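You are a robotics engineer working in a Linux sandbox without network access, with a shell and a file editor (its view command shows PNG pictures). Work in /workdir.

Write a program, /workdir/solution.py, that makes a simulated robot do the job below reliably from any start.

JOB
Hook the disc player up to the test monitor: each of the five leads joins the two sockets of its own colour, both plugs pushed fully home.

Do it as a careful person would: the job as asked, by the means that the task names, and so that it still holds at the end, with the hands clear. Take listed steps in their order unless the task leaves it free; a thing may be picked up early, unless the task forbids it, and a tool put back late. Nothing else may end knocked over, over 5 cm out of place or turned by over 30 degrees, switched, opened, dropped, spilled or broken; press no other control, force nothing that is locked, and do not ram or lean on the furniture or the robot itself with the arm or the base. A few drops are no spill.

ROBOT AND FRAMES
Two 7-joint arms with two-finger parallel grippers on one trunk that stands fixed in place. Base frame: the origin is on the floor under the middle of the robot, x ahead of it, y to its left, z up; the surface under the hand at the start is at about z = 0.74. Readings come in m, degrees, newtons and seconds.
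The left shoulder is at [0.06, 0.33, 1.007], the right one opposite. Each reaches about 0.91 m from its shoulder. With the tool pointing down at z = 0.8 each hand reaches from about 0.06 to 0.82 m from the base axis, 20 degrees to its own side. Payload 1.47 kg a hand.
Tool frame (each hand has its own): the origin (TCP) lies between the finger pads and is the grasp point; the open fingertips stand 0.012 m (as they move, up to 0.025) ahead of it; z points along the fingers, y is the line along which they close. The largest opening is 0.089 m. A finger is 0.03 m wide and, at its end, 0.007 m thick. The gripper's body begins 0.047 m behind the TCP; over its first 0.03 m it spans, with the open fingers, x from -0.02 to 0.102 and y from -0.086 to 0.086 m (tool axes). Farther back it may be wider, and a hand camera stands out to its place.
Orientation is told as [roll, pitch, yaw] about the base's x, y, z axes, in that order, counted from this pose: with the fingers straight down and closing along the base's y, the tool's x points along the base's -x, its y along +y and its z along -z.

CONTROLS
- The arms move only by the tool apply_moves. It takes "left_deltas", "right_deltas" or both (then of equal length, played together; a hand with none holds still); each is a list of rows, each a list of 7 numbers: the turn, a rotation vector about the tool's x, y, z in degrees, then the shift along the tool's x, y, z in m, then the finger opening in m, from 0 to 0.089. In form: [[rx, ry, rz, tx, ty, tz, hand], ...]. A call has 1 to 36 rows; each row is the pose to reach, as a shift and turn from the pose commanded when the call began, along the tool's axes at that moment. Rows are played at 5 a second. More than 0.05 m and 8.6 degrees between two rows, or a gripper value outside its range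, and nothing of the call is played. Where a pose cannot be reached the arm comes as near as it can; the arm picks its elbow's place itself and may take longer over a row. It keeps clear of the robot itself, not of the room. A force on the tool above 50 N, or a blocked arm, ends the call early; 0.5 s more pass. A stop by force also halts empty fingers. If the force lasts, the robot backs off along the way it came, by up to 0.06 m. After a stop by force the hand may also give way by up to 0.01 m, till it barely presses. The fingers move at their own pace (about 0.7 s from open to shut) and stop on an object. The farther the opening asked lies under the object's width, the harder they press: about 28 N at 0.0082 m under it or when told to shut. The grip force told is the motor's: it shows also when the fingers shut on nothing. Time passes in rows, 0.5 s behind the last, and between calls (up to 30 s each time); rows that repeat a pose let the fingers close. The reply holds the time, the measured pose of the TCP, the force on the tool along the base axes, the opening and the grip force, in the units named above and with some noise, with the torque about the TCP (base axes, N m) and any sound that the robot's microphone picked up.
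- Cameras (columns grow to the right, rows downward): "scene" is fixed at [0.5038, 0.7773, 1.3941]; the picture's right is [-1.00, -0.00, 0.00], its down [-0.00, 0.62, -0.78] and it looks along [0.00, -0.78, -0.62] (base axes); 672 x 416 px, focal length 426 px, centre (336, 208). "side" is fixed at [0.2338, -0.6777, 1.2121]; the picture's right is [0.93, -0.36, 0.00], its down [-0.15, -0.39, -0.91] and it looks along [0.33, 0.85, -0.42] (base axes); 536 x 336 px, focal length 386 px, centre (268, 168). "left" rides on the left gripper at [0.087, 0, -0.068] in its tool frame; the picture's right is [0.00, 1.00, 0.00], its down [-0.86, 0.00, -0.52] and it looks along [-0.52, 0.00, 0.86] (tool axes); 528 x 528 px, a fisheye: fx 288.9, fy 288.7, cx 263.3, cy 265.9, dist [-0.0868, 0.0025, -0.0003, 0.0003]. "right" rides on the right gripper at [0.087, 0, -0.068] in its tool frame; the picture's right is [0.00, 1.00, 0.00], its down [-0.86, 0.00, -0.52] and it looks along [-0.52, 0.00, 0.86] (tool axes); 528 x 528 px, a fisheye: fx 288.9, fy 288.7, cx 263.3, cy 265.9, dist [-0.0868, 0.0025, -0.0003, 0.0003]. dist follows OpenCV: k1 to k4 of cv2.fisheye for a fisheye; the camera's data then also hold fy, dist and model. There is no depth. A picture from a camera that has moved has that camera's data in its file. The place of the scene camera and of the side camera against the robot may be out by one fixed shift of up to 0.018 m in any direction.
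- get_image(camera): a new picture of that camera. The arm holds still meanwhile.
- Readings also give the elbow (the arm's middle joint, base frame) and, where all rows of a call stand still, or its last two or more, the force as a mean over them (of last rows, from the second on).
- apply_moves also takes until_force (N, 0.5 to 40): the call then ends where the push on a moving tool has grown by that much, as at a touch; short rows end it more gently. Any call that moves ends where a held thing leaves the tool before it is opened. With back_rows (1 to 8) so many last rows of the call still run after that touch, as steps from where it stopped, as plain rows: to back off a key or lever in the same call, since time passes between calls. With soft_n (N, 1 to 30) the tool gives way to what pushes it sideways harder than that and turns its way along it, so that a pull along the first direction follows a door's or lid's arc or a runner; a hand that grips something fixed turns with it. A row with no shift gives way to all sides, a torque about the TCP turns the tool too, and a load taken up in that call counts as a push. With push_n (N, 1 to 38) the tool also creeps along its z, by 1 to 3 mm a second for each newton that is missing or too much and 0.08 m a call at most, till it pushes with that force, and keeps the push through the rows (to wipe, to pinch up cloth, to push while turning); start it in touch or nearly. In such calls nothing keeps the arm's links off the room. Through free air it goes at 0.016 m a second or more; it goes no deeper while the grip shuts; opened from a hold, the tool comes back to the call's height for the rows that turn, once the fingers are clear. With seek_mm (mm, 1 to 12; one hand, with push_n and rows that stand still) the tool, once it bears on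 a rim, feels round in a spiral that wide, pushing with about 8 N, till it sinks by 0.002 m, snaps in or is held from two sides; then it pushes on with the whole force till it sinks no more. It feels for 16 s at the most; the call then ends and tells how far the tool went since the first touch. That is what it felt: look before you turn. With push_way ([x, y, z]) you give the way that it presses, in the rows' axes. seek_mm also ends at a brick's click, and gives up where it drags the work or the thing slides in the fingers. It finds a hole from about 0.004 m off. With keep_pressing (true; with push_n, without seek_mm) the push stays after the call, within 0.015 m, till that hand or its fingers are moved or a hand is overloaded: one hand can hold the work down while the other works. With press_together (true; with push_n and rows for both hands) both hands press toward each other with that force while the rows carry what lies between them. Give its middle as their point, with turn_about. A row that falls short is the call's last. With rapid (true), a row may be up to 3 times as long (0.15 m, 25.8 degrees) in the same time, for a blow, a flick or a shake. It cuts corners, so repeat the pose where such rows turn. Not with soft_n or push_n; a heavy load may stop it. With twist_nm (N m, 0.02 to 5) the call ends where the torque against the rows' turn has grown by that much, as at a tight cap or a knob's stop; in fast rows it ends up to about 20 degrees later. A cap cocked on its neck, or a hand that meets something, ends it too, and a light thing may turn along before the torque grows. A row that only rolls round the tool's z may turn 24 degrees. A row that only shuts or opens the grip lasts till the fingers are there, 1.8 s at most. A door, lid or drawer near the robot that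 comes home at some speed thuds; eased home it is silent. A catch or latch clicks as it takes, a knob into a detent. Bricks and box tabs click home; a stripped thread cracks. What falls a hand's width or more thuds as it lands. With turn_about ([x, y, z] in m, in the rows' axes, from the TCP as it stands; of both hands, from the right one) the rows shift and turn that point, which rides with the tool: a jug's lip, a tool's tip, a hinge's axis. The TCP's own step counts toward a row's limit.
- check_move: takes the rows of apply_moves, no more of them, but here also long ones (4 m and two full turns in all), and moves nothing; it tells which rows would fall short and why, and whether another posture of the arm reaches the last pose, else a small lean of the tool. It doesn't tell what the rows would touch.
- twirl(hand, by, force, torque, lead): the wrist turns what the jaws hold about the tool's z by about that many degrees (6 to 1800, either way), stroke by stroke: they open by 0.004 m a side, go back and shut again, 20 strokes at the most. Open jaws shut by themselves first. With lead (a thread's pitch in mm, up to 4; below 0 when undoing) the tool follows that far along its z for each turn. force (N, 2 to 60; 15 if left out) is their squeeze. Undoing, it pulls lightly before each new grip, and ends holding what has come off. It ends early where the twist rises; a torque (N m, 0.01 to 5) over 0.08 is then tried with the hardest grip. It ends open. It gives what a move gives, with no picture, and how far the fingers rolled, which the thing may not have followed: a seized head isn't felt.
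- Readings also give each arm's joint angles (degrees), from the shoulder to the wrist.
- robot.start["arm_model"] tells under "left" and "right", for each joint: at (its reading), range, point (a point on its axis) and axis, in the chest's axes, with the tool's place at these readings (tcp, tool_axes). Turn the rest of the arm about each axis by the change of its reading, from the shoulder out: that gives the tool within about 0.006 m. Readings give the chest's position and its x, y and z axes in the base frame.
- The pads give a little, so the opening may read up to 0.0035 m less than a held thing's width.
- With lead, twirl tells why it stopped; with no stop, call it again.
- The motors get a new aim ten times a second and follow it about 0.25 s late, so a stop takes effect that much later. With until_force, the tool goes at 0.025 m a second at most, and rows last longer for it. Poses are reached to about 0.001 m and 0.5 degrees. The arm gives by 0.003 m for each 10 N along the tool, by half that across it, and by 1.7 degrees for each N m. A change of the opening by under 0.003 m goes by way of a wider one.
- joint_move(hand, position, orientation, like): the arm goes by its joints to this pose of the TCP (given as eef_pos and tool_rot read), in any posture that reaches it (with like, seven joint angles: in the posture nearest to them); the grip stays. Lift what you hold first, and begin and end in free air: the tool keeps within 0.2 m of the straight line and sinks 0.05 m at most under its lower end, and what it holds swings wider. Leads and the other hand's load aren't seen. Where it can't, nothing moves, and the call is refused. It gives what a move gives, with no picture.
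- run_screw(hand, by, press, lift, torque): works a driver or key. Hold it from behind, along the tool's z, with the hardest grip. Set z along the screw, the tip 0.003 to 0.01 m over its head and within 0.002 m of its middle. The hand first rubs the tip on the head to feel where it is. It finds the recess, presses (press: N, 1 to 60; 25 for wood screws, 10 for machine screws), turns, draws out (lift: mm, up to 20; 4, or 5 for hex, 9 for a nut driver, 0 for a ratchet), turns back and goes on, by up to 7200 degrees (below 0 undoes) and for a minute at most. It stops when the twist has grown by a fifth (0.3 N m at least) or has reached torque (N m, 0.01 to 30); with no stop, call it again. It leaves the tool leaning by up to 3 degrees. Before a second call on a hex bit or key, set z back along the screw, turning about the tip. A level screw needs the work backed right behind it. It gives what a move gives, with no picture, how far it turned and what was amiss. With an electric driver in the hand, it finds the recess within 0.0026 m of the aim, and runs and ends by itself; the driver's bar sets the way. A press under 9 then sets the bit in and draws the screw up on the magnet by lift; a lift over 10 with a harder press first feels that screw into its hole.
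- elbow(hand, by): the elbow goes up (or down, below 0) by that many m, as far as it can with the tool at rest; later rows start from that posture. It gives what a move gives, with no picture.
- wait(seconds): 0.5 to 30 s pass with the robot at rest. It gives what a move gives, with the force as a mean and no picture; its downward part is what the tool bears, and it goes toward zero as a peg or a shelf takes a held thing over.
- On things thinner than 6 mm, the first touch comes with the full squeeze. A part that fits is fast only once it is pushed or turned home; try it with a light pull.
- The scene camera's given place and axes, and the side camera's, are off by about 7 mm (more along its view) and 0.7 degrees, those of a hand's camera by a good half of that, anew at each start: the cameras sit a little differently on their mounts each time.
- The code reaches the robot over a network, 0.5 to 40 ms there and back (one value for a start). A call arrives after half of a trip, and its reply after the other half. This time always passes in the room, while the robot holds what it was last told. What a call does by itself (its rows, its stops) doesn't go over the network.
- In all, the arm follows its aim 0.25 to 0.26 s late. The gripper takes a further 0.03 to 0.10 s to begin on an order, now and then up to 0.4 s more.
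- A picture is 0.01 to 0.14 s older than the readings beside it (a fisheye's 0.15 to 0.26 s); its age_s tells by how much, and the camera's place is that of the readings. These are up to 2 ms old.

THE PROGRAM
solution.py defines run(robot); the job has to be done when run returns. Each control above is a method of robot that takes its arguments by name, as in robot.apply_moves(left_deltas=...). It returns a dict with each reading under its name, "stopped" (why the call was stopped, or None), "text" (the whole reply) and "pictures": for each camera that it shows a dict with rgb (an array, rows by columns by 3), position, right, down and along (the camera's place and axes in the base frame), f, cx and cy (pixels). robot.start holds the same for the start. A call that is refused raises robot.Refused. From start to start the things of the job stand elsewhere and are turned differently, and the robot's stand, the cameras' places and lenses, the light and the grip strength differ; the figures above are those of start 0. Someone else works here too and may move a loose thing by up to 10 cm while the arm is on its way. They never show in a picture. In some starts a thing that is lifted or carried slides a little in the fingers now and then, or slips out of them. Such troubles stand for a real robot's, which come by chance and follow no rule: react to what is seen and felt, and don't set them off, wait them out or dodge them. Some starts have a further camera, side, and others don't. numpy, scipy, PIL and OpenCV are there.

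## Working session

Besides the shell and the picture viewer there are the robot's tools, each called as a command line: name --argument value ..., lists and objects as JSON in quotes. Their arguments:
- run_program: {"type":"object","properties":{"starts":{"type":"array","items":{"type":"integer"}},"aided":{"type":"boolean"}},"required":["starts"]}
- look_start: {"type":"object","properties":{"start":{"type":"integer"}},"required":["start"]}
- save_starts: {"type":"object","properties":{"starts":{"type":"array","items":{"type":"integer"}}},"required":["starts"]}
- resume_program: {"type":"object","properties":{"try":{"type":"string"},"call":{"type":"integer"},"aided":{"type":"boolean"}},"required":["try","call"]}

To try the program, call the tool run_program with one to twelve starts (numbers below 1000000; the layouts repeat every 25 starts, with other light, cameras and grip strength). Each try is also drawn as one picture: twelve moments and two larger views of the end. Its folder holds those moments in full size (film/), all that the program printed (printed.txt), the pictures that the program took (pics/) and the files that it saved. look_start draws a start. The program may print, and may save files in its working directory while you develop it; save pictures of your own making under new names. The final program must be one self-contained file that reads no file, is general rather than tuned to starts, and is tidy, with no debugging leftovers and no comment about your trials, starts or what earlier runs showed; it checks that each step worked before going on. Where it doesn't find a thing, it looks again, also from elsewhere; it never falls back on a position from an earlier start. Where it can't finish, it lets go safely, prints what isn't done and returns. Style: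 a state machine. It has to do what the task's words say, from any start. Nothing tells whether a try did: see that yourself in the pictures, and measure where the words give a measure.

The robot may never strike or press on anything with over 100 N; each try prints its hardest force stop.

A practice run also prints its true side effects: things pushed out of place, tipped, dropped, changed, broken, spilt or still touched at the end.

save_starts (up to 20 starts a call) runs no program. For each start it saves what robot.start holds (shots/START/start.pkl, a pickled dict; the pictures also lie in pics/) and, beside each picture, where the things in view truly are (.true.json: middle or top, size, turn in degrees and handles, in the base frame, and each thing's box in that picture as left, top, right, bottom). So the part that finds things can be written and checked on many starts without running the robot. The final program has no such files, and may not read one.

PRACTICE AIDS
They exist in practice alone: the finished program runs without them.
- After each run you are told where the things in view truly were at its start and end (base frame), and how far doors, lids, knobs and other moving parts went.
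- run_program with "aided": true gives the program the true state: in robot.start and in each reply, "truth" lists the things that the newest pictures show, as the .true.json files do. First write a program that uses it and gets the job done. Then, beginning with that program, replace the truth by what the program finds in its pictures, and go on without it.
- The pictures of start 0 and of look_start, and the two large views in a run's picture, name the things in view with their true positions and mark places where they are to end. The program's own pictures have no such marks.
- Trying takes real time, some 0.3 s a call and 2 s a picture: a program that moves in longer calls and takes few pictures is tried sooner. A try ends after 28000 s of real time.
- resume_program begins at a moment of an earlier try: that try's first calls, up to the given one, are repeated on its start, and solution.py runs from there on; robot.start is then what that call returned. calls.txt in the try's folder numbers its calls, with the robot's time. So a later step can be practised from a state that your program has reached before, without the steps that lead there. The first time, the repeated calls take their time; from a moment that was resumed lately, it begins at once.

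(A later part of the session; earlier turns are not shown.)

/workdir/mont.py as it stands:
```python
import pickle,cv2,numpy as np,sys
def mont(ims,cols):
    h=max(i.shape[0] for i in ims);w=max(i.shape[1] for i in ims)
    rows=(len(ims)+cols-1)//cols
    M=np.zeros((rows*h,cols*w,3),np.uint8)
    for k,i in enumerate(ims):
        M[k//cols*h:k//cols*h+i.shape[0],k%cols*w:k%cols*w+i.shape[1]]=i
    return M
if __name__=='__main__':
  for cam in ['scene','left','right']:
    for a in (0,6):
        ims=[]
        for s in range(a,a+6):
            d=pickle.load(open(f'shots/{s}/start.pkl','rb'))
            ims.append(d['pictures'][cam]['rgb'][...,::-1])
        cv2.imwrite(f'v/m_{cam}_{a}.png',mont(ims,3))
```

View /workdir/v/a.png

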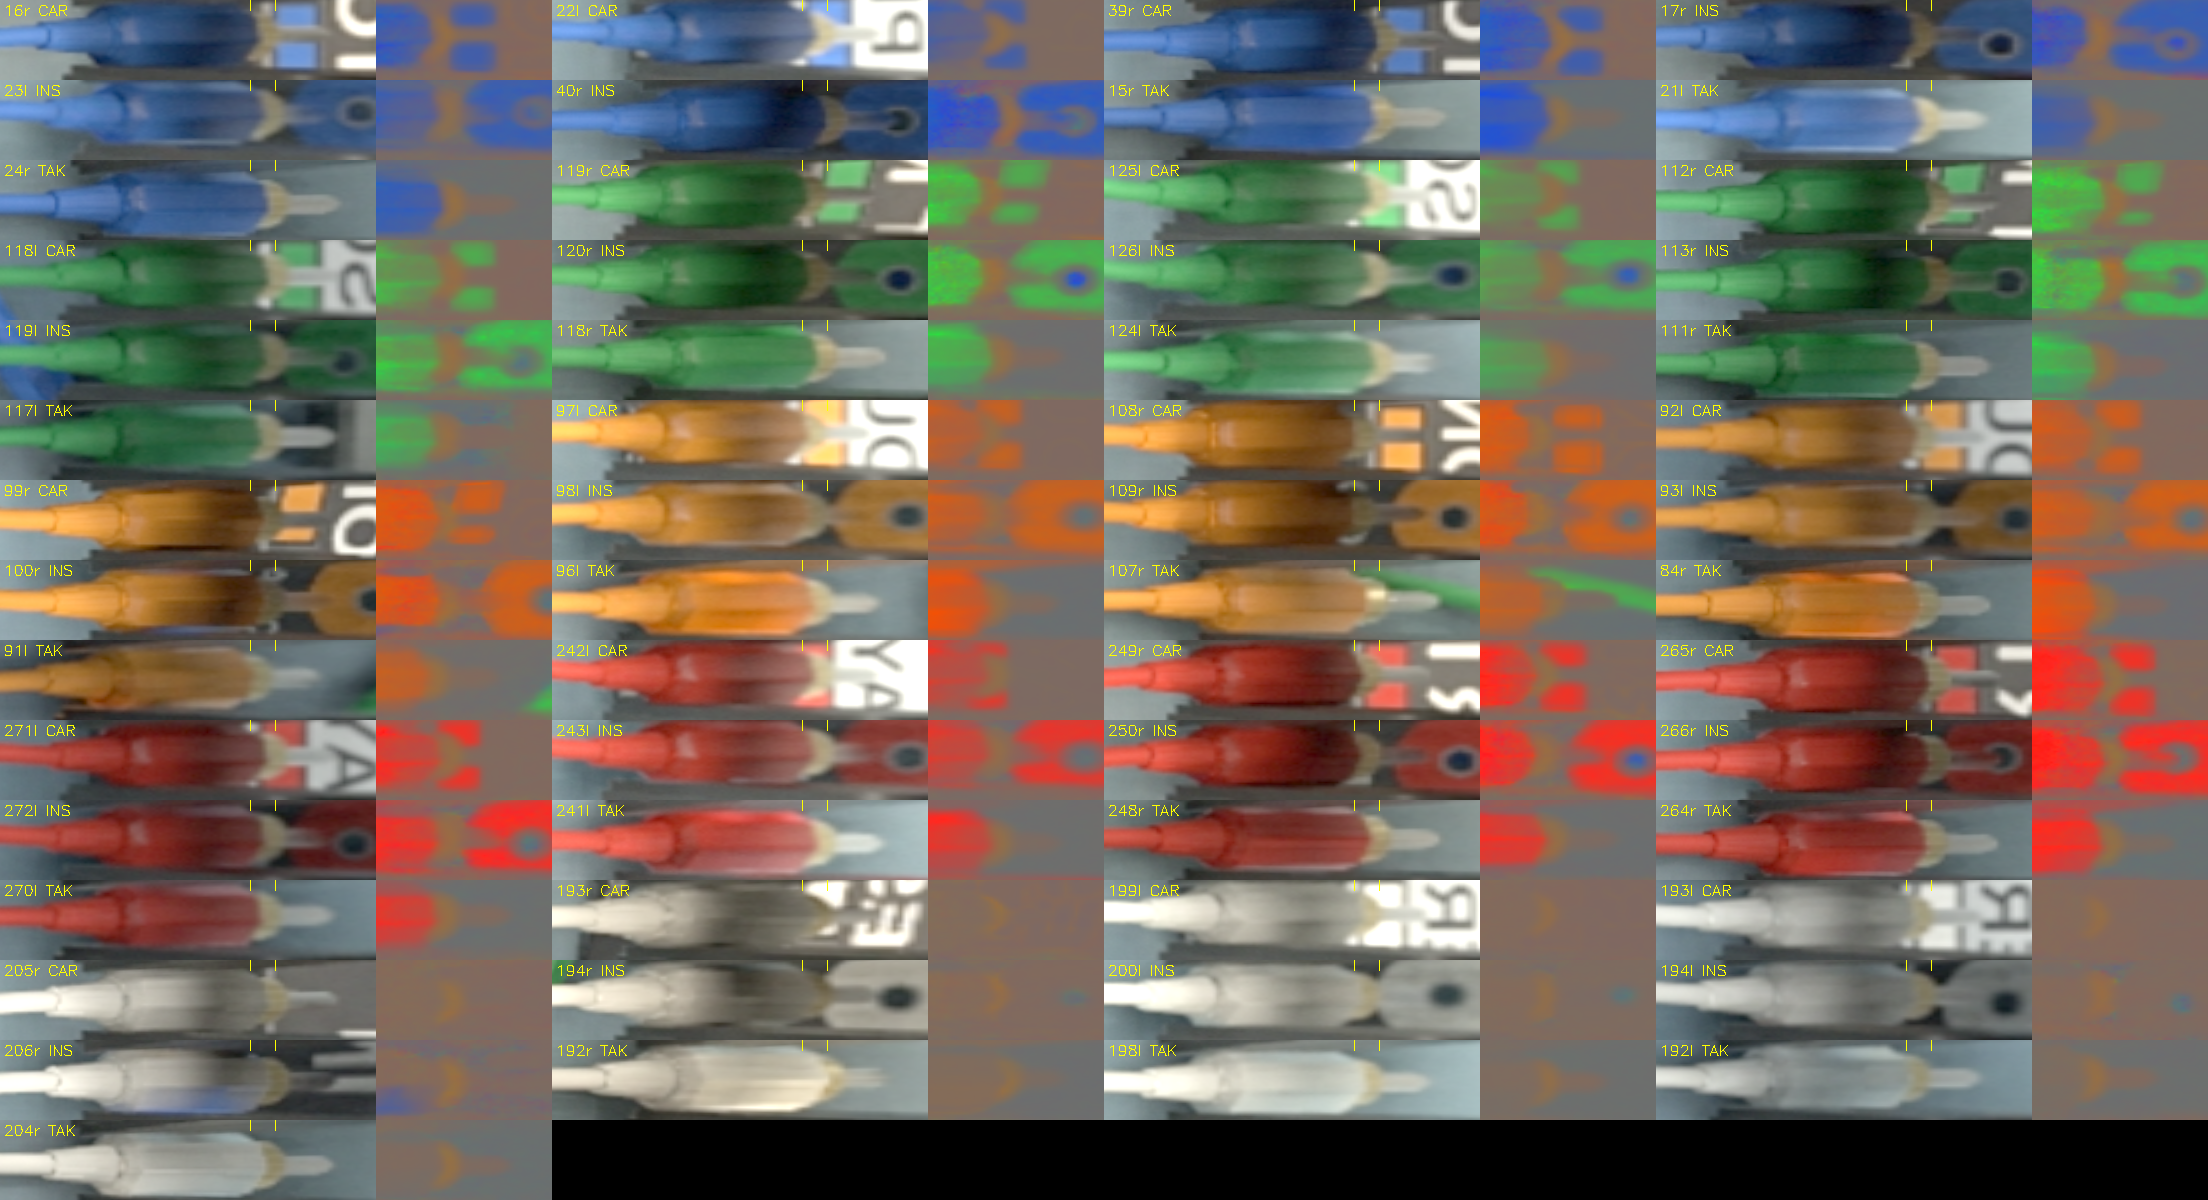

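```bash
cd /workdir; ls; wc -l src/*.py; cat src/a_geometry.py; cat build.py devlog.py dev.py sh.py
```

```text
ba0.py
build.py
cam.py
col.py
dev.py
devlog.py
lib0.py
lst.py
mont.py
pics
runs
sh.py
shots
solution.py
src
start0
t1.py
t2.py
t3.py
t4.py
t5.py
v
x1.py
  174 src/a_geometry.py
  408 src/b_vision.py
   71 src/c_rig.py
  225 src/d_plan.py
  419 src/e_job.py
 1297 total
"""Hook a disc player up to a test monitor with five phono leads.

The left hand serves the left unit and the right hand the right one, one plug
at a time.  Everything is found in the pictures of the two hand cameras, which
are first calibrated on the rows of sockets.  Job is the state machine.
Lengths are in metres, angles in degrees, places in the base frame.
"""
from collections import Counter
from dataclasses import dataclass, field
from enum import Enum
from functools import cached_property

import cv2
import numpy as np
from scipy import ndimage
from scipy.optimize import least_squares, minimize
from scipy.spatial.transform import Rotation

HANDS = ("left", "right")
SIDE = {"left": 1, "right": -1}
COLOURS = ("red", "orange", "green", "blue", "white")
UP = np.array([0.0, 0.0, 1.0])
TOOL_DOWN = np.diag([-1.0, 1.0, -1.0])
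BENCH_GUESS = 0.74

# A plug, along its axis from its middle toward the pin: (station, radius).
BOOT = ((-0.0275, 0.0026), (-0.0155, 0.0041))
BODY = ((-0.0155, 0.0052), (-0.0140, 0.0065), (0.0090, 0.0065), (0.0105, 0.0052))
STUB = ((-0.0360, 0.0020), (-0.0275, 0.0020))
PIN_TIP = 0.0275
PIN_LENGTH = 0.012
PLUG_RADIUS = 0.0063
CABLE_RADIUS = 0.002
CABLE_LENGTH = 0.45

# A unit: its row of sockets, its case, and the screen that the monitor carries.
SOCKET_PITCH = 0.033
SOCKET_HEIGHT = 0.033
DISC_RADIUS = 0.01065
CASE = ((0.0, 0.17), (-0.125, 0.125), (-SOCKET_HEIGHT, 0.026))
SCREEN = ((0.10, 0.14), (-0.10, 0.10), (0.026, 0.18))

# The gripper, nearly shut.
FINGER_TIP = 0.0253
FINGER_HALF_WIDTH = 0.015
FINGER_THICKNESS = 0.007
WIDE_OPEN = 0.089


def heading(yaw):
    """The level unit vector at this yaw."""
    return np.array([np.cos(np.radians(yaw)), np.sin(np.radians(yaw)), 0.0])


def yaw_of(vector):
    return float(np.degrees(np.arctan2(vector[1], vector[0])))


def wrap(angle, about=0.0):
    return (angle - about + 180.0) % 360.0 - 180.0 + about


def norm(vector):
    return float(np.linalg.norm(vector))


def corners(box):
    return np.array([[x, y, z] for x in box[0] for y in box[1] for z in box[2]])


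@dataclass
class Pose:
    """A tool pose.  The fingers lean toward the yaw, then roll about it."""
    at: np.ndarray
    yaw: float = 0.0
    lean: float = 0.0
    roll: float = 0.0

    @classmethod
    def from_axes(cls, at, axes, near_yaw=0.0):
        yaw, roll, pitch = Rotation.from_matrix(axes @ TOOL_DOWN).as_euler("ZXY", degrees=True)
        return cls(np.array(at, float), wrap(yaw, near_yaw), -pitch, roll)

    @property
    def axes(self):
        turn = Rotation.from_euler("ZXY", [self.yaw, self.roll, -self.lean], degrees=True)
        return turn.as_matrix() @ TOOL_DOWN

    @property
    def angles(self):
        return np.array([self.yaw, self.lean, self.roll])

    def shifted(self, by):
        return Pose(self.at + by, *self.angles)

    def at_height(self, z):
        return self.shifted((z - self.at[2]) * UP)

    def toward(self, other, part):
        return Pose(self.at + part * (other.at - self.at),
                    *(self.angles + part * (other.angles - self.angles)))

    def to_base(self, points):
        return self.at + np.asarray(points) @ self.axes.T

    def to_tool(self, points):
        return (np.asarray(points) - self.at) @ self.axes


@dataclass
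class Unit:
    """The player or the monitor: the middle socket's place and the way in."""
    centre: np.ndarray
    yaw: float
    colours: tuple
    has_screen: bool = False
    plugged: set = field(default_factory=set)

    @property
    def inward(self):
        return heading(self.yaw)

    @property
    def frame(self):
        return np.array([heading(self.yaw), heading(self.yaw + 90), UP])

    @property
    def sockets(self):
        return self.centre + np.outer(np.arange(-2, 3) * SOCKET_PITCH, self.frame[1])

    @property
    def boxes(self):
        return (CASE, SCREEN) if self.has_screen else (CASE,)

    def socket(self, colour):
        return self.sockets[self.colours.index(colour)]

    def seat(self, colour):
        """Where the middle of a plug is when it is home."""
        return self.socket(colour) - (PIN_TIP - PIN_LENGTH) * self.inward

    def distance(self, points):
        """How far the points are from the unit."""
        local = (np.asarray(points) - self.centre) @ self.frame.T
        gaps = [np.linalg.norm(local - np.clip(local, *np.array(box).T), axis=-1) for box in self.boxes]
        return np.min(gaps, axis=0)


@dataclass
class Plug:
    colour: str
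    at: np.ndarray
    yaw: float
    score: float = 1.0

    @property
    def axis(self):
        return heading(self.yaw)


def plug_rings(at, axis, profile):
    """Points on the surface of one part of a plug."""
    across = np.cross(UP, axis) / norm(np.cross(UP, axis))
    angle = np.linspace(0, 2 * np.pi, 16, endpoint=False)
    ring = np.outer(np.cos(angle), across) + np.outer(np.sin(angle), np.cross(axis, across))
    return np.concatenate([at + station * axis + radius * ring for station, radius in profile])


def finger_tip(opening):
    """How far the fingertips stand ahead of the TCP at this opening."""
    return float(np.interp(opening, [0.0, 0.012, 0.025, 0.04, 0.065, WIDE_OPEN],
                           [0.0245, FINGER_TIP, FINGER_TIP, 0.0242, 0.020, 0.0124]))


import glob,sys,re
# build.py dev [extra.py] | final
src=''.join(open(f).read() for f in sorted(glob.glob('/workdir/src/*.py')))
if sys.argv[1]=='final':
    src=''.join(l for l in src.splitlines(True) if not l.rstrip().endswith('#DEV')).rstrip()+'\n'
else:
    src+='\n'+open('/workdir/devlog.py').read()+''.join(open(f).read() for f in sys.argv[2:])
compile(src,'solution.py','exec')
open('/workdir/solution.py','w').write(src); print(len(src.splitlines()),'lines')
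import pickle as _pk, time as _tm
_LOG=open('log.txt','w'); _T0=_tm.time()
def log(*a):
    _LOG.write(' '.join(str(np.round(x,4)) if isinstance(x,(np.ndarray,float,np.floating)) else str(x) for x in a)+'\n'); _LOG.flush()
class _Spy:
    def __init__(s,robot): s.r=robot; s.start=robot.start; s.Refused=robot.Refused; s.n=0; s.calls=0; s.truth=None
    def __getattr__(s,k):
        f=getattr(s.r,k)
        def g(**kw):
            r=f(**kw); s.calls+=1
            if k=='get_image': s.truth=r.get('truth'); return r
            hs=[h for h in HANDS if h+'_deltas' in kw or kw.get('hand')==h]
            ex=[l for l in r['text'].split('\n') if not l.startswith(('left_','right_','time','chest','left joints','right joints'))]
            log('   #%d t=%.1f'%(s.calls,r['time']),k[:5],{a:b for a,b in kw.items() if not a.endswith('deltas')} or '',*['%s n%d %s %s F%s w%.4f'%(h[0],len(kw.get(h+'_deltas',[])),r[h+'_eef_pos'],r[h+'_tool_rot'],r.get(h+'_mean force',r[h+'_force']),r[h+'_width']) for h in hs],ex or '')
            return r
        return g
_look=Rig.look; _init=Rig.__init__
def _newinit(s,robot): _init(s,_Spy(robot))
def _newlook(s,hand):
    v=_look(s,hand); R=s.robot
    d=dict(hand=hand,picture=dict(rgb=cv2.imencode('.png',v.rgb)[1],f=v.focal[0],fy=v.focal[1],cx=v.centre[0],cy=v.centre[1],dist=v.dist,position=v.given_at,right=v.given_axes[:,0],down=v.given_axes[:,1],along=v.given_axes[:,2]),tool=(v.tool.at,*v.tool.angles),opening=v.opening,mount=s.mount[hand],truth=R.truth,units=[(u.centre,u.yaw,u.colours,u.has_screen,set(u.plugged)) for u in getattr(s,'dev_units',{}).values()])
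    _pk.dump(d,open('v%03d.pkl'%R.n,'wb')); log('   #%d VIEW'%R.calls,R.n,hand,'real %.0f'%(_tm.time()-_T0)); v.number=R.n; R.n+=1
    return v
Rig.__init__=_newinit; Rig.look=_newlook
import glob,pickle,json,sys,time
src=''.join(open(f).read() for f in sorted(glob.glob('/workdir/src/*.py')))
def log(*a): print(*a)
exec(compile(src,'all','exec'))
from mont import mont
def pview(f,mount=np.zeros(6),w=0.089):
    r=pickle.load(open(f,'rb')); h=list(r['pictures'])[0]
    v=View(r['pictures'][h],Pose.from_axes(*r['tool'][h]),w,mount); v.rep=r; return v
BGR={'red':(0,0,255),'orange':(0,140,255),'green':(0,200,0),'blue':(255,60,0),'white':(255,255,255)}
def drawmap(m,plugs=()):
    im=np.zeros(m.seen.shape+(3,),np.uint8); im[m.seen]=70; im[m.bulky]=(110,40,110)
    for c in COLOURS: im[m.mask[c]]=BGR[c]
    for p in plugs:
        a=((p.at[:2]-m.low)/m.CELL)[::-1]; b=a+35*p.axis[:2][::-1]
        cv2.line(im,tuple(a.astype(int)),tuple(b.astype(int)),(0,255,255),1); cv2.circle(im,tuple(a.astype(int)),20,(0,255,255),1)
    return im[::-1,::-1].copy()
def lv(f,mount=None):
    d=pickle.load(open(f,'rb')); p=dict(d['picture']); p['rgb']=cv2.imdecode(p['rgb'],1)
    v=View(p,Pose(*d['tool']),d['opening'],d['mount'] if mount is None else mount); v.truth=d['truth']; v.hand=d['hand']
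    v.units=[Unit(*u) for u in d['units']]; return v
def sheet(d,idx,cols=4,scale=1.0,out='v/a.png'):
    ims=[]
    for i in idx:
        v=lv(f'{d}/v{i:03d}.pkl'); im=cv2.resize(v.rgb[::-1,::-1,::-1],None,fx=scale,fy=scale,interpolation=cv2.INTER_AREA if scale<1 else cv2.INTER_CUBIC).copy(); cv2.putText(im,f'{i}{v.hand[0]}',(5,25),0,0.8,(0,255,255),2); ims.append(im)
    cv2.imwrite(out,mont(ims,cols))
from dev import *
d=glob.glob('runs/'+sys.argv[1])[-1]
sheet(d,eval('list(np.r_[%s])'%sys.argv[2]),int(sys.argv[3]) if len(sys.argv)>3 else 4,float(sys.argv[4]) if len(sys.argv)>4 else 0.8)
```

```bash
cd /workdir; cat src/b_vision.py
```

```text
# ---------------------------------------------------------------- pictures

# Hue range, and the saturation on a lead's edge, in a picture whose bench is made grey.
PAINT = {"red": (-14, 12.5, 0.62), "orange": (12.5, 44, 0.62), "green": (85, 155, 0.27), "blue": (-165, -105, 0.34)}


class View:
    """A hand camera's picture, with the tool's pose and opening at that time."""

    def __init__(self, picture, tool, opening, mount):
        self.rgb = np.asarray(picture["rgb"])
        self.tool, self.opening = tool, opening
        self.focal = np.array([picture["f"], picture.get("fy", picture["f"])])
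        self.centre = np.array([picture["cx"], picture["cy"]])
        self.dist = np.array(picture["dist"])
        self.given_at = np.array(picture["position"], float)
        given = np.array([picture["right"], picture["down"], picture["along"]], float).T
        self.given_axes = Rotation.from_matrix(given).as_matrix()
        self.remount(mount)

    def remount(self, mount):
        """Correct the camera's given place by a shift and a turn in its own axes."""
        self.at = self.given_at + self.given_axes @ mount[:3]
        self.axes = self.given_axes @ Rotation.from_rotvec(mount[3:]).as_matrix()

    def _stretch(self, angle):
        return np.polyval(np.r_[self.dist[::-1], 1.0], angle * angle)

    def project(self, points):
        local = (np.asarray(points) - self.at) @ self.axes
        radius = np.hypot(local[..., 0], local[..., 1]) + 1e-12
        angle = np.minimum(np.arctan2(radius, local[..., 2]), 1.5)
        return local[..., :2] * (angle * self._stretch(angle) / radius)[..., None] * self.focal + self.centre

    def camera_rays(self, pixels):
        flat = (np.asarray(pixels) - self.centre) / self.focal
        radius = np.linalg.norm(flat, axis=-1) + 1e-12
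        angle = radius
        for _ in range(12):
            angle = radius / self._stretch(angle)
        return np.concatenate([flat * (np.sin(angle) / radius)[..., None], np.cos(angle)[..., None]], -1)

    def sample(self, image, points, outside=0.0):
        """The image's values where these points show."""
        return self.sample_pixels(image, self.project(points), outside)

    @staticmethod
    def sample_pixels(image, pixels, outside=0.0):
        return ndimage.map_coordinates(image, [pixels[..., 1], pixels[..., 0]], np.float32, order=1, cval=outside)

    def outline(self, *parts):
        """The mask of some convex bodies, each given by points."""
        mask = np.zeros(self.rgb.shape[:2], np.uint8)
        for points in parts:
            hull = cv2.convexHull(np.round(self.project(points) * 16).astype(np.int32))
            cv2.fillConvexPoly(mask, hull, 1, shift=4)
        return mask

    @cached_property
    def clear(self):
        """1 where the picture shows the room, 0 on the gripper and off the lens."""
        half, tip = self.opening / 2, finger_tip(self.opening)
        parts = []
        for sign in (1, -1):
            section = (((0, tip), (0.007, tip), (0, tip - 0.047), (0.007, tip - 0.047)),
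                       ((0, tip - 0.018), (0.013, tip - 0.018), (0, tip - 0.05), (0.013, tip - 0.05)),
                       ((0.002, tip - 0.042), (0.016, tip - 0.042), (0.034, tip - 0.066), (0.002, tip - 0.08),
                        (0.05, tip - 0.08)))
            for shape in section:
                parts.append(self.tool.to_base([[x, sign * (half + y), z] for y, z in shape
                                                for x in (-FINGER_HALF_WIDTH, FINGER_HALF_WIDTH)]))
        hidden = self.outline(*parts)
        rows, columns = np.indices(hidden.shape)
        hidden[np.hypot(columns - self.centre[0], rows - self.centre[1]) > 0.97 * self.focal[0]] = 1
        hidden[rows > self.centre[1] + 0.56 * self.focal[1]] = 1
        return 1 - cv2.dilate(hidden, np.ones((5, 5), np.uint8))

    @cached_property
    def bench_colour(self):
        height, width = self.rgb.shape[:2]
        patch = self.rgb[height // 8:height // 2:2, width // 5:4 * width // 5:2].reshape(-1, 3)
        return np.maximum(np.median(patch, axis=0), 10.0)

    @cached_property
    def tones(self):
        """Hue, saturation and brightness, all counted from the bench's colour."""
        even = cv2.GaussianBlur(self.rgb.astype(np.float32), (0, 0), 0.6) / self.bench_colour
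        warm = even[..., 0] - (even[..., 1] + even[..., 2]) / 2
        yellow = (even[..., 1] - even[..., 2]) * 0.866
        bright = even.mean(axis=2)
        return np.degrees(np.arctan2(yellow, warm)), np.hypot(warm, yellow) / (bright + 0.05), bright

    @cached_property
    def paint(self):
        """For each colour, how much of each pixel has it: 0 to 1."""
        hue, saturation, bright = self.tones
        lit = np.clip((bright - 0.12) / 0.08, 0, 1)
        maps = {colour: (hue > low) * (hue <= high) * lit * np.clip(saturation / edge - 0.5, 0, 1)
                for colour, (low, high, edge) in PAINT.items()}
        glare = min(1.7, float(np.mean(255.0 / self.bench_colour)))
        pale = (saturation < 0.5) & (hue > -25) & (hue < 60)
        shining = np.clip(2 * (bright - 1) / (glare - 1) - 0.5, 0, 1) * (saturation > 0.1)
        fringe = cv2.dilate((saturation > 0.6).astype(np.uint8), np.ones((5, 5), np.uint8))
        shaded = np.clip((saturation - 0.13) / 0.1, 0, 1) * np.clip((bright - 0.5) / 0.25, 0, 1) * (1 - fringe)
        maps["white"] = pale * np.maximum(shining, shaded)
        return {colour: amount.astype(np.float32) for colour, amount in maps.items()}

    @cached_property
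    def value(self):
        return self.rgb.max(axis=2).astype(np.float32)

    def disc(self, unit, colour):
        """The mask of a socket's disc, with a margin."""
        return self.outline(unit.socket(colour) + circle(DISC_RADIUS + 0.002, np.arange(0, 360, 20), unit.frame[1]))

    def seated_plugs(self, unit, colours):
        """The mask of these plugs, sitting in the unit."""
        return self.outline(*[plug_rings(unit.seat(colour), unit.inward, part)
                              for colour in colours for part in (BODY, BOOT)])


# ---------------------------------------------------------------- sockets

def circle(radius, angles, across):
    angles = np.radians(angles)
    return radius * (np.outer(np.cos(angles), across) + np.outer(np.sin(angles), UP))


def search_unit(view, near, reach, colours=None):
    """Look for a row of five sockets, each of another colour, within reach (x, y) of a place."""
    cell = 0.002
    xs = np.arange(-reach[0] - 0.03, reach[0] + 0.03, cell)
    ys = np.arange(-reach[1] - 0.07, reach[1] + 0.07, cell)
    grid = near + np.stack(np.meshgrid(xs, ys, [0.0], indexing="ij"), -1)
    inner = view.project(grid + circle(0.007, np.arange(0, 360, 45), heading(90)))
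    outer = view.project(grid + circle(0.0145, [0, 40, 75, 105, 140, 180], heading(90)))
    dark = view.sample_pixels((view.tones[2] < 0.55).astype(np.float32), outer).mean(-1)
    discs = np.array([view.sample_pixels(view.paint[c] * view.clear, inner).mean(-1) * dark ** 2 for c in COLOURS])
    best = None
    for yaw in np.arange(-24, 25, 1.5):
        steps = np.outer(np.arange(-2, 3), heading(yaw + 90)[:2]) * SOCKET_PITCH / cell
        slots = np.array([np.roll(discs, -np.round(step).astype(int), (1, 2)) for step in steps])
        if colours:
            total = sum(slots[i, COLOURS.index(c)] for i, c in enumerate(colours))
        else:
            total = np.minimum(slots.max(1).sum(0), slots.max(0).sum(0))
        total = ndimage.uniform_filter(total, 2) * (np.abs(grid[:, :, 0, :2] - near[:2]) <= reach).all(-1)
        i, j = np.unravel_index(total.argmax(), total.shape)
        if best is None or total[i, j] > best[0]:
            best = total[i, j], grid[i, j, 0], yaw, slots[:, :, i, j]
    score, centre, yaw, table = best
    if colours:
        return Unit(centre, yaw, colours) if score > 1.7 else None
    order = tuple(COLOURS[k] for k in table.argmax(1))
    return Unit(centre, yaw, order) if len(set(order)) == 5 and table.max(1).min() > 0.25 else None


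def rim_rays(view, unit, slack, ignore=None):
    """Rays, in the camera's axes, to points on the rims of the sockets' discs, and whose they are."""
    across = unit.frame[1]
    usable = view.clear * (1 - cv2.dilate(view.seated_plugs(unit, unit.plugged), np.ones((7, 7), np.uint8)))
    usable = (usable if ignore is None else usable * (1 - ignore)).astype(np.float32)
    spokes = circle(1.0, np.arange(0, 360, 7.5), across)
    steps = np.arange(-slack, slack + 1e-6, 0.001)
    shifts = steps[:, None, None] * across + steps[None, :, None] * UP
    rims = unit.sockets[:, None] + shifts[:, :, None, None]
    inside = view.project(rims + (DISC_RADIUS - 0.002) * spokes[::3])
    outside = view.project(rims + (DISC_RADIUS + 0.002) * spokes[::3])
    level = np.log(view.value + 10)
    step = np.clip(view.sample_pixels(level, inside) - view.sample_pixels(level, outside), -0.7, 0.7)
    fit = (step * view.sample_pixels(usable, inside) * view.sample_pixels(usable, outside)).sum((2, 3))
    shift = shifts[np.unravel_index(ndimage.gaussian_filter(fit, 1.0).argmax(), fit.shape)]

    radii = DISC_RADIUS + np.linspace(-0.0035, 0.0035, 29)
    lines = view.project(unit.sockets[:, None, None] + shift + spokes[:, None] * radii[:, None])
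    profile = view.sample_pixels(view.value, lines)
    high, low = profile[..., :4].mean(-1), profile[..., -4:].mean(-1)
    good = (view.sample_pixels(usable, lines).min(-1) > 0.99) & (high > 1.45 * low + 6)
    part = np.clip(2 * (profile - low[..., None]) / np.maximum(high - low, 1)[..., None] - 0.5, 0, 1)
    edge = radii[0] + (part.sum(-1) - 0.5) * (radii[1] - radii[0])
    points = unit.sockets[:, None] + shift + spokes * edge[..., None]
    return view.camera_rays(view.project(points[good])), np.nonzero(good)[0]


def rim_errors(view, unit, rays, owners):
    """By how much the rays miss the rims, on the unit's panel."""
    rays = rays @ view.axes.T
    hits = view.at + rays * ((unit.centre - view.at) @ unit.inward / (rays @ unit.inward))[:, None]
    return np.linalg.norm(hits - unit.sockets[owners], axis=1) - DISC_RADIUS


def track_unit(view, unit, slack=0.008, ignore=None):
    """Bring the unit's place up to date from one picture.  False if it isn't where it was."""
    trial = Unit(unit.centre, unit.yaw, unit.colours, unit.has_screen, unit.plugged)
    start = np.r_[unit.centre[:2], unit.yaw]

    def errors(guess):
        trial.centre, trial.yaw = np.r_[guess[:2], unit.centre[2]], guess[2]
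        return np.r_[rim_errors(view, trial, rays, owners) / 0.0003, (guess - start) / [0.01, 0.01, 1.0]]

    for reach in (slack, 0.002):
        rays, owners = rim_rays(view, trial, reach, ignore)
        if len(owners) < 25:
            return False
        fit = least_squares(errors, np.r_[trial.centre[:2], trial.yaw], x_scale=[0.001, 0.001, 0.5], loss="soft_l1")
        close = np.abs(errors(fit.x)[:-3]) < 2.5
    seen = [i for i in range(5) if np.sum(close & (owners == i)) >= 8]
    tinted = [view.sample(view.paint[unit.colours[i]], trial.sockets[i] + circle(0.007, np.arange(0, 360, 30),
                                                                                 trial.frame[1])).mean() for i in seen]
    if close.mean() < 0.7 or np.sum(np.array(tinted) > 0.2) < 2:
        return False
    unit.centre, unit.yaw = trial.centre, float(trial.yaw)
    return True


def fit_mount(views, unit):
    """Fit the camera's mount and the unit's place to several pictures.  Gives the mount, or None."""
    def errors(guess):
        unit.centre, unit.yaw = guess[6:9].copy(), float(guess[9])
        terms = [guess[:3] / 0.004, guess[3:6] / 0.007]
        for view, (rays, owners) in zip(views, rims):
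            view.remount(guess[:6])
            terms.append(rim_errors(view, unit, rays, owners) / (0.003 * norm(view.at - unit.centre)))
        return np.concatenate(terms)

    guess = np.r_[np.zeros(6), unit.centre, unit.yaw]
    for slack in (0.014, 0.006, 0.002):
        rims = [rim_rays(view, unit, slack) for view in views]
        guess = least_squares(errors, guess, x_scale=[0.001] * 3 + [0.003] * 3 + [0.001] * 3 + [0.5], loss="soft_l1").x
        misses = np.abs(errors(guess)[6:])
    log("calibrate", guess.round(4), [len(o) for _, o in rims], "fit", np.median(misses).round(2), np.mean(misses < 1.5).round(2))  #DEV
    enough = sum(len(owners) >= 40 for _, owners in rims) >= 3
    return guess[:6] if enough and np.mean(misses < 1.5) > 0.8 else None


# ---------------------------------------------------------------- leads

def patch(along, across):
    """A grid of points in the frame of a plug or a cable, given in millimetres."""
    return np.array([[s, v] for s in along for v in across]) * 0.001


def laid_out(points, at, yaw):
    return np.asarray(at)[..., None, :] + points @ np.array([heading(yaw), heading(yaw + 90)])


class BenchMap:
    """The bench from above, a cell to the millimetre, drawn from the nearest of some pictures."""
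    CELL = 0.001

    def __init__(self, views, units, bench, low, high):
        self.bench, self.low = bench, np.array(low[:2], float)
        xs, ys = (np.arange(low[k], high[k], self.CELL) for k in (0, 1))
        self.points = np.stack(np.meshgrid(xs, ys, [bench + 0.004], indexing="ij"), -1)[:, :, 0]
        shape = self.points.shape[:2]
        self.paint = {colour: np.zeros(shape, np.float32) for colour in COLOURS}
        taken = np.zeros(shape, bool)
        nearest = np.full(shape, np.inf)
        for view in views:
            pixels = view.project(self.points)
            distance = np.linalg.norm(self.points - view.at, axis=-1)
            use = (view.sample_pixels(self.bench_shown(view, units), pixels) > 0.99) & (distance < nearest)
            nearest[use] = distance[use]
            for colour in COLOURS:
                self.paint[colour][use] = view.sample_pixels(view.paint[colour], pixels[use])
            _, saturation, bright = view.tones
            taken[use] = view.sample_pixels((saturation > 0.2) | (bright < 0.3), pixels[use]) > 0.5
        self.seen = np.isfinite(nearest)
        taken = ndimage.binary_closing(taken | (self.paint["white"] > 0.5), iterations=2)
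        self.bulky = self.distance_to(self.distance_to(~taken) > 0.017) < 0.027
        self.mask = {colour: self.without_specks((self.paint[colour] > 0.5) & ~self.bulky) for colour in COLOURS}

    @staticmethod
    def bench_shown(view, units):
        shown = view.clear.copy()
        for unit in units:
            shown &= 1 - view.seated_plugs(unit, unit.plugged)
            for box in unit.boxes:
                for left in np.linspace(*box[1], 10, endpoint=False):
                    slab = (box[0], (left, left + np.ptp(box[1]) / 10), box[2])
                    shown &= 1 - view.outline(unit.centre + corners(slab) @ unit.frame)
        return shown

    @staticmethod
    def without_specks(mask, least=25):
        labels, _ = ndimage.label(mask, np.ones((3, 3)))
        return mask & (np.bincount(labels.ravel())[labels] >= least)

    def distance_to(self, mask):
        return np.minimum(cv2.distanceTransform((~mask).astype(np.uint8), cv2.DIST_L2, 5), 1000) * self.CELL

    def sample(self, image, points, outside=0.0):
        cells = (np.asarray(points)[..., :2] - self.low) / self.CELL
        return ndimage.map_coordinates(image, [cells[..., 0], cells[..., 1]], np.float32, order=1, cval=outside)

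    def others(self, colour):
        """Where the other leads lie."""
        return np.any([mask for name, mask in self.mask.items() if name != colour], axis=0)

    def find_plugs(self, colour):
        """Loose plugs of this colour, the surest first."""
        body = patch(range(-13, 9, 3), (-4, -2, 0, 2, 4))
        boot = patch(range(-29, -16, 2), (-1, 0, 1))
        beside = np.r_[patch(range(-12, 9, 4), (-13, -11, 11, 13)), patch(range(-32, -20, 2), (-9, -7, 7, 9))]
        ahead = patch(range(17, 28, 2), (-4, -2, 0, 2, 4))
        paint = self.paint[colour]
        crowd = np.maximum(paint, np.float32(0.5) * ~self.seen)
        spots = self.points[::2, ::2][self.distance_to(~self.mask[colour])[::2, ::2] >= 0.004]
        if not len(spots):
            return []
        yaws = np.arange(-180, 180, 6)
        scores = np.zeros((len(spots), len(yaws)))
        for k, yaw in enumerate(yaws):
            inside, tail, front = (self.sample(paint, laid_out(part, spots, yaw)).mean(1)
                                   for part in (body, boot, ahead))
            flank = self.sample(crowd, laid_out(beside, spots, yaw), 1.0).mean(1)
            scores[:, k] = 0.7 * inside + 0.3 * tail - 0.8 * flank - 0.5 * front - 0.5 * (tail < 0.3)
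        plugs = []
        while scores.max() > 0.6:
            i, k = np.unravel_index(scores.argmax(), scores.shape)
            plug = Plug(colour, np.r_[spots[i, :2], self.bench + PLUG_RADIUS], float(yaws[k]), float(scores[i, k]))
            apart = np.abs((spots - spots[i]) @ np.array([heading(plug.yaw), heading(plug.yaw + 90)]).T)
            scores[(apart[:, 0] < 0.032) & (apart[:, 1] < 0.011)] = 0
            if self.has_cable(plug):
                plugs.append(plug)
        return plugs

    def has_cable(self, plug):
        """Whether a thin line of the plug's colour goes on from its back, or under a unit."""
        fan = np.array([heading(plug.yaw + 180 + turn) for turn in np.arange(-45, 46, 1.5)])
        arcs = plug.at + np.arange(0.030, 0.075, 0.005)[:, None, None] * fan
        filled = (self.sample(self.mask[plug.colour], arcs) > 0.5).mean(1)
        hidden = self.sample(self.seen, arcs[:, len(fan) // 2]) < 0.5
        return np.mean((filled > 0) & (filled < 0.3) | hidden) > 0.55


def fit_plug(view, colour, place, count, pull=None, ignore=None):
    """Match a plug's outline to the picture.

    place(values) gives the plug's middle and axis for so many values, which start at 0 and are
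    scaled like millimetres.  Gives the values, and how well the outline fits: up to 1.
    """
    zoom = 3
    at, axis = place(np.zeros(count))
    around = view.project(plug_rings(at, axis, ((-0.05, 0.018), (0.03, 0.018))))
    low, high = np.floor(around.min(0)), np.ceil(around.max(0))
    columns, rows = (low[k] + np.arange(int(high[k] - low[k]) * zoom) / zoom for k in (0, 1))
    pixels = np.stack(np.meshgrid(columns, rows), -1)
    paint = view.sample_pixels(view.paint[colour], pixels)
    counts = view.sample_pixels(np.ones_like(view.value) if ignore is None else 1.0 - ignore, pixels)
    vote = (2 * paint - 1) * counts

    def outline(values):
        mask = np.zeros(paint.shape, np.uint8)
        for part in (BODY, BOOT, STUB):
            points = (view.project(plug_rings(*place(values), part)) - low) * zoom
            cv2.fillConvexPoly(mask, cv2.convexHull(np.round(points * 16).astype(np.int32)), 255, cv2.LINE_AA, 4)
        return mask * np.float32(1 / 255)

    area = max(float((outline(np.zeros(count)) * counts).sum()), 1.0)

    def cost(values):
        return -float((outline(values) * vote).sum()) / area + (0 if pull is None else np.sum(pull * values ** 2))

    values = np.zeros(count)
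    for size in (2.5, 0.8):
        simplex = values + np.vstack([np.zeros(count), size * np.eye(count)])
        values = minimize(cost, values, method="Nelder-Mead",
                          options={"initial_simplex": simplex, "xatol": 0.05, "fatol": 1e-4}).x
    mask = outline(values) * counts
    return values, float((mask * paint).sum() / max(mask.sum(), 1.0))


def refine_plug(view, plug):
    """A loose plug's exact place, from a picture taken close by."""
    def place(values):
        return plug.at + np.r_[values[:2] * 0.001, 0.0], heading(plug.yaw + 2 * values[2])

    values, score = fit_plug(view, plug.colour, place, 3)
    at, axis = place(values)
    return Plug(plug.colour, at, yaw_of(axis), score)


def fit_held_plug(view, colour, middle, axis, ignore):
    """How far the plug has sunk and tipped (m, degrees) from where it was gripped, and how well that fits."""
    tool = view.tool

    def place(values):
        tipped = Rotation.from_rotvec([0, 2 * values[1], 0], degrees=True).apply(axis)
        return tool.to_base(middle + [0, values[2] * 0.001, values[0] * 0.001]), tool.axes @ tipped

    values, score = fit_plug(view, colour, place, 3, np.array([0, 0.0005, 0.002]), ignore)
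    log("held", values.round(2), round(score, 2))  #DEV
    return values[0] * 0.001, 2 * values[1], score


def fit_seated_plug(view, unit, colour):
    """How far the plug stands out beyond its seat, or None if it isn't at its socket."""
    def place(values):
        at = unit.seat(colour) - values[0] * 0.001 * unit.inward + values[1] * 0.001 * unit.frame[1]
        return at, heading(unit.yaw + 2 * values[2])

    ignore = view.disc(unit, colour) | (1 - view.clear)
    values, score = fit_plug(view, colour, place, 3, np.array([0, 0.002, 0.002]), ignore)
    log("seated", colour, values.round(2), round(score, 2))  #DEV
    return values[0] * 0.001 if score > 0.6 and abs(values[1]) < 4 else None
```

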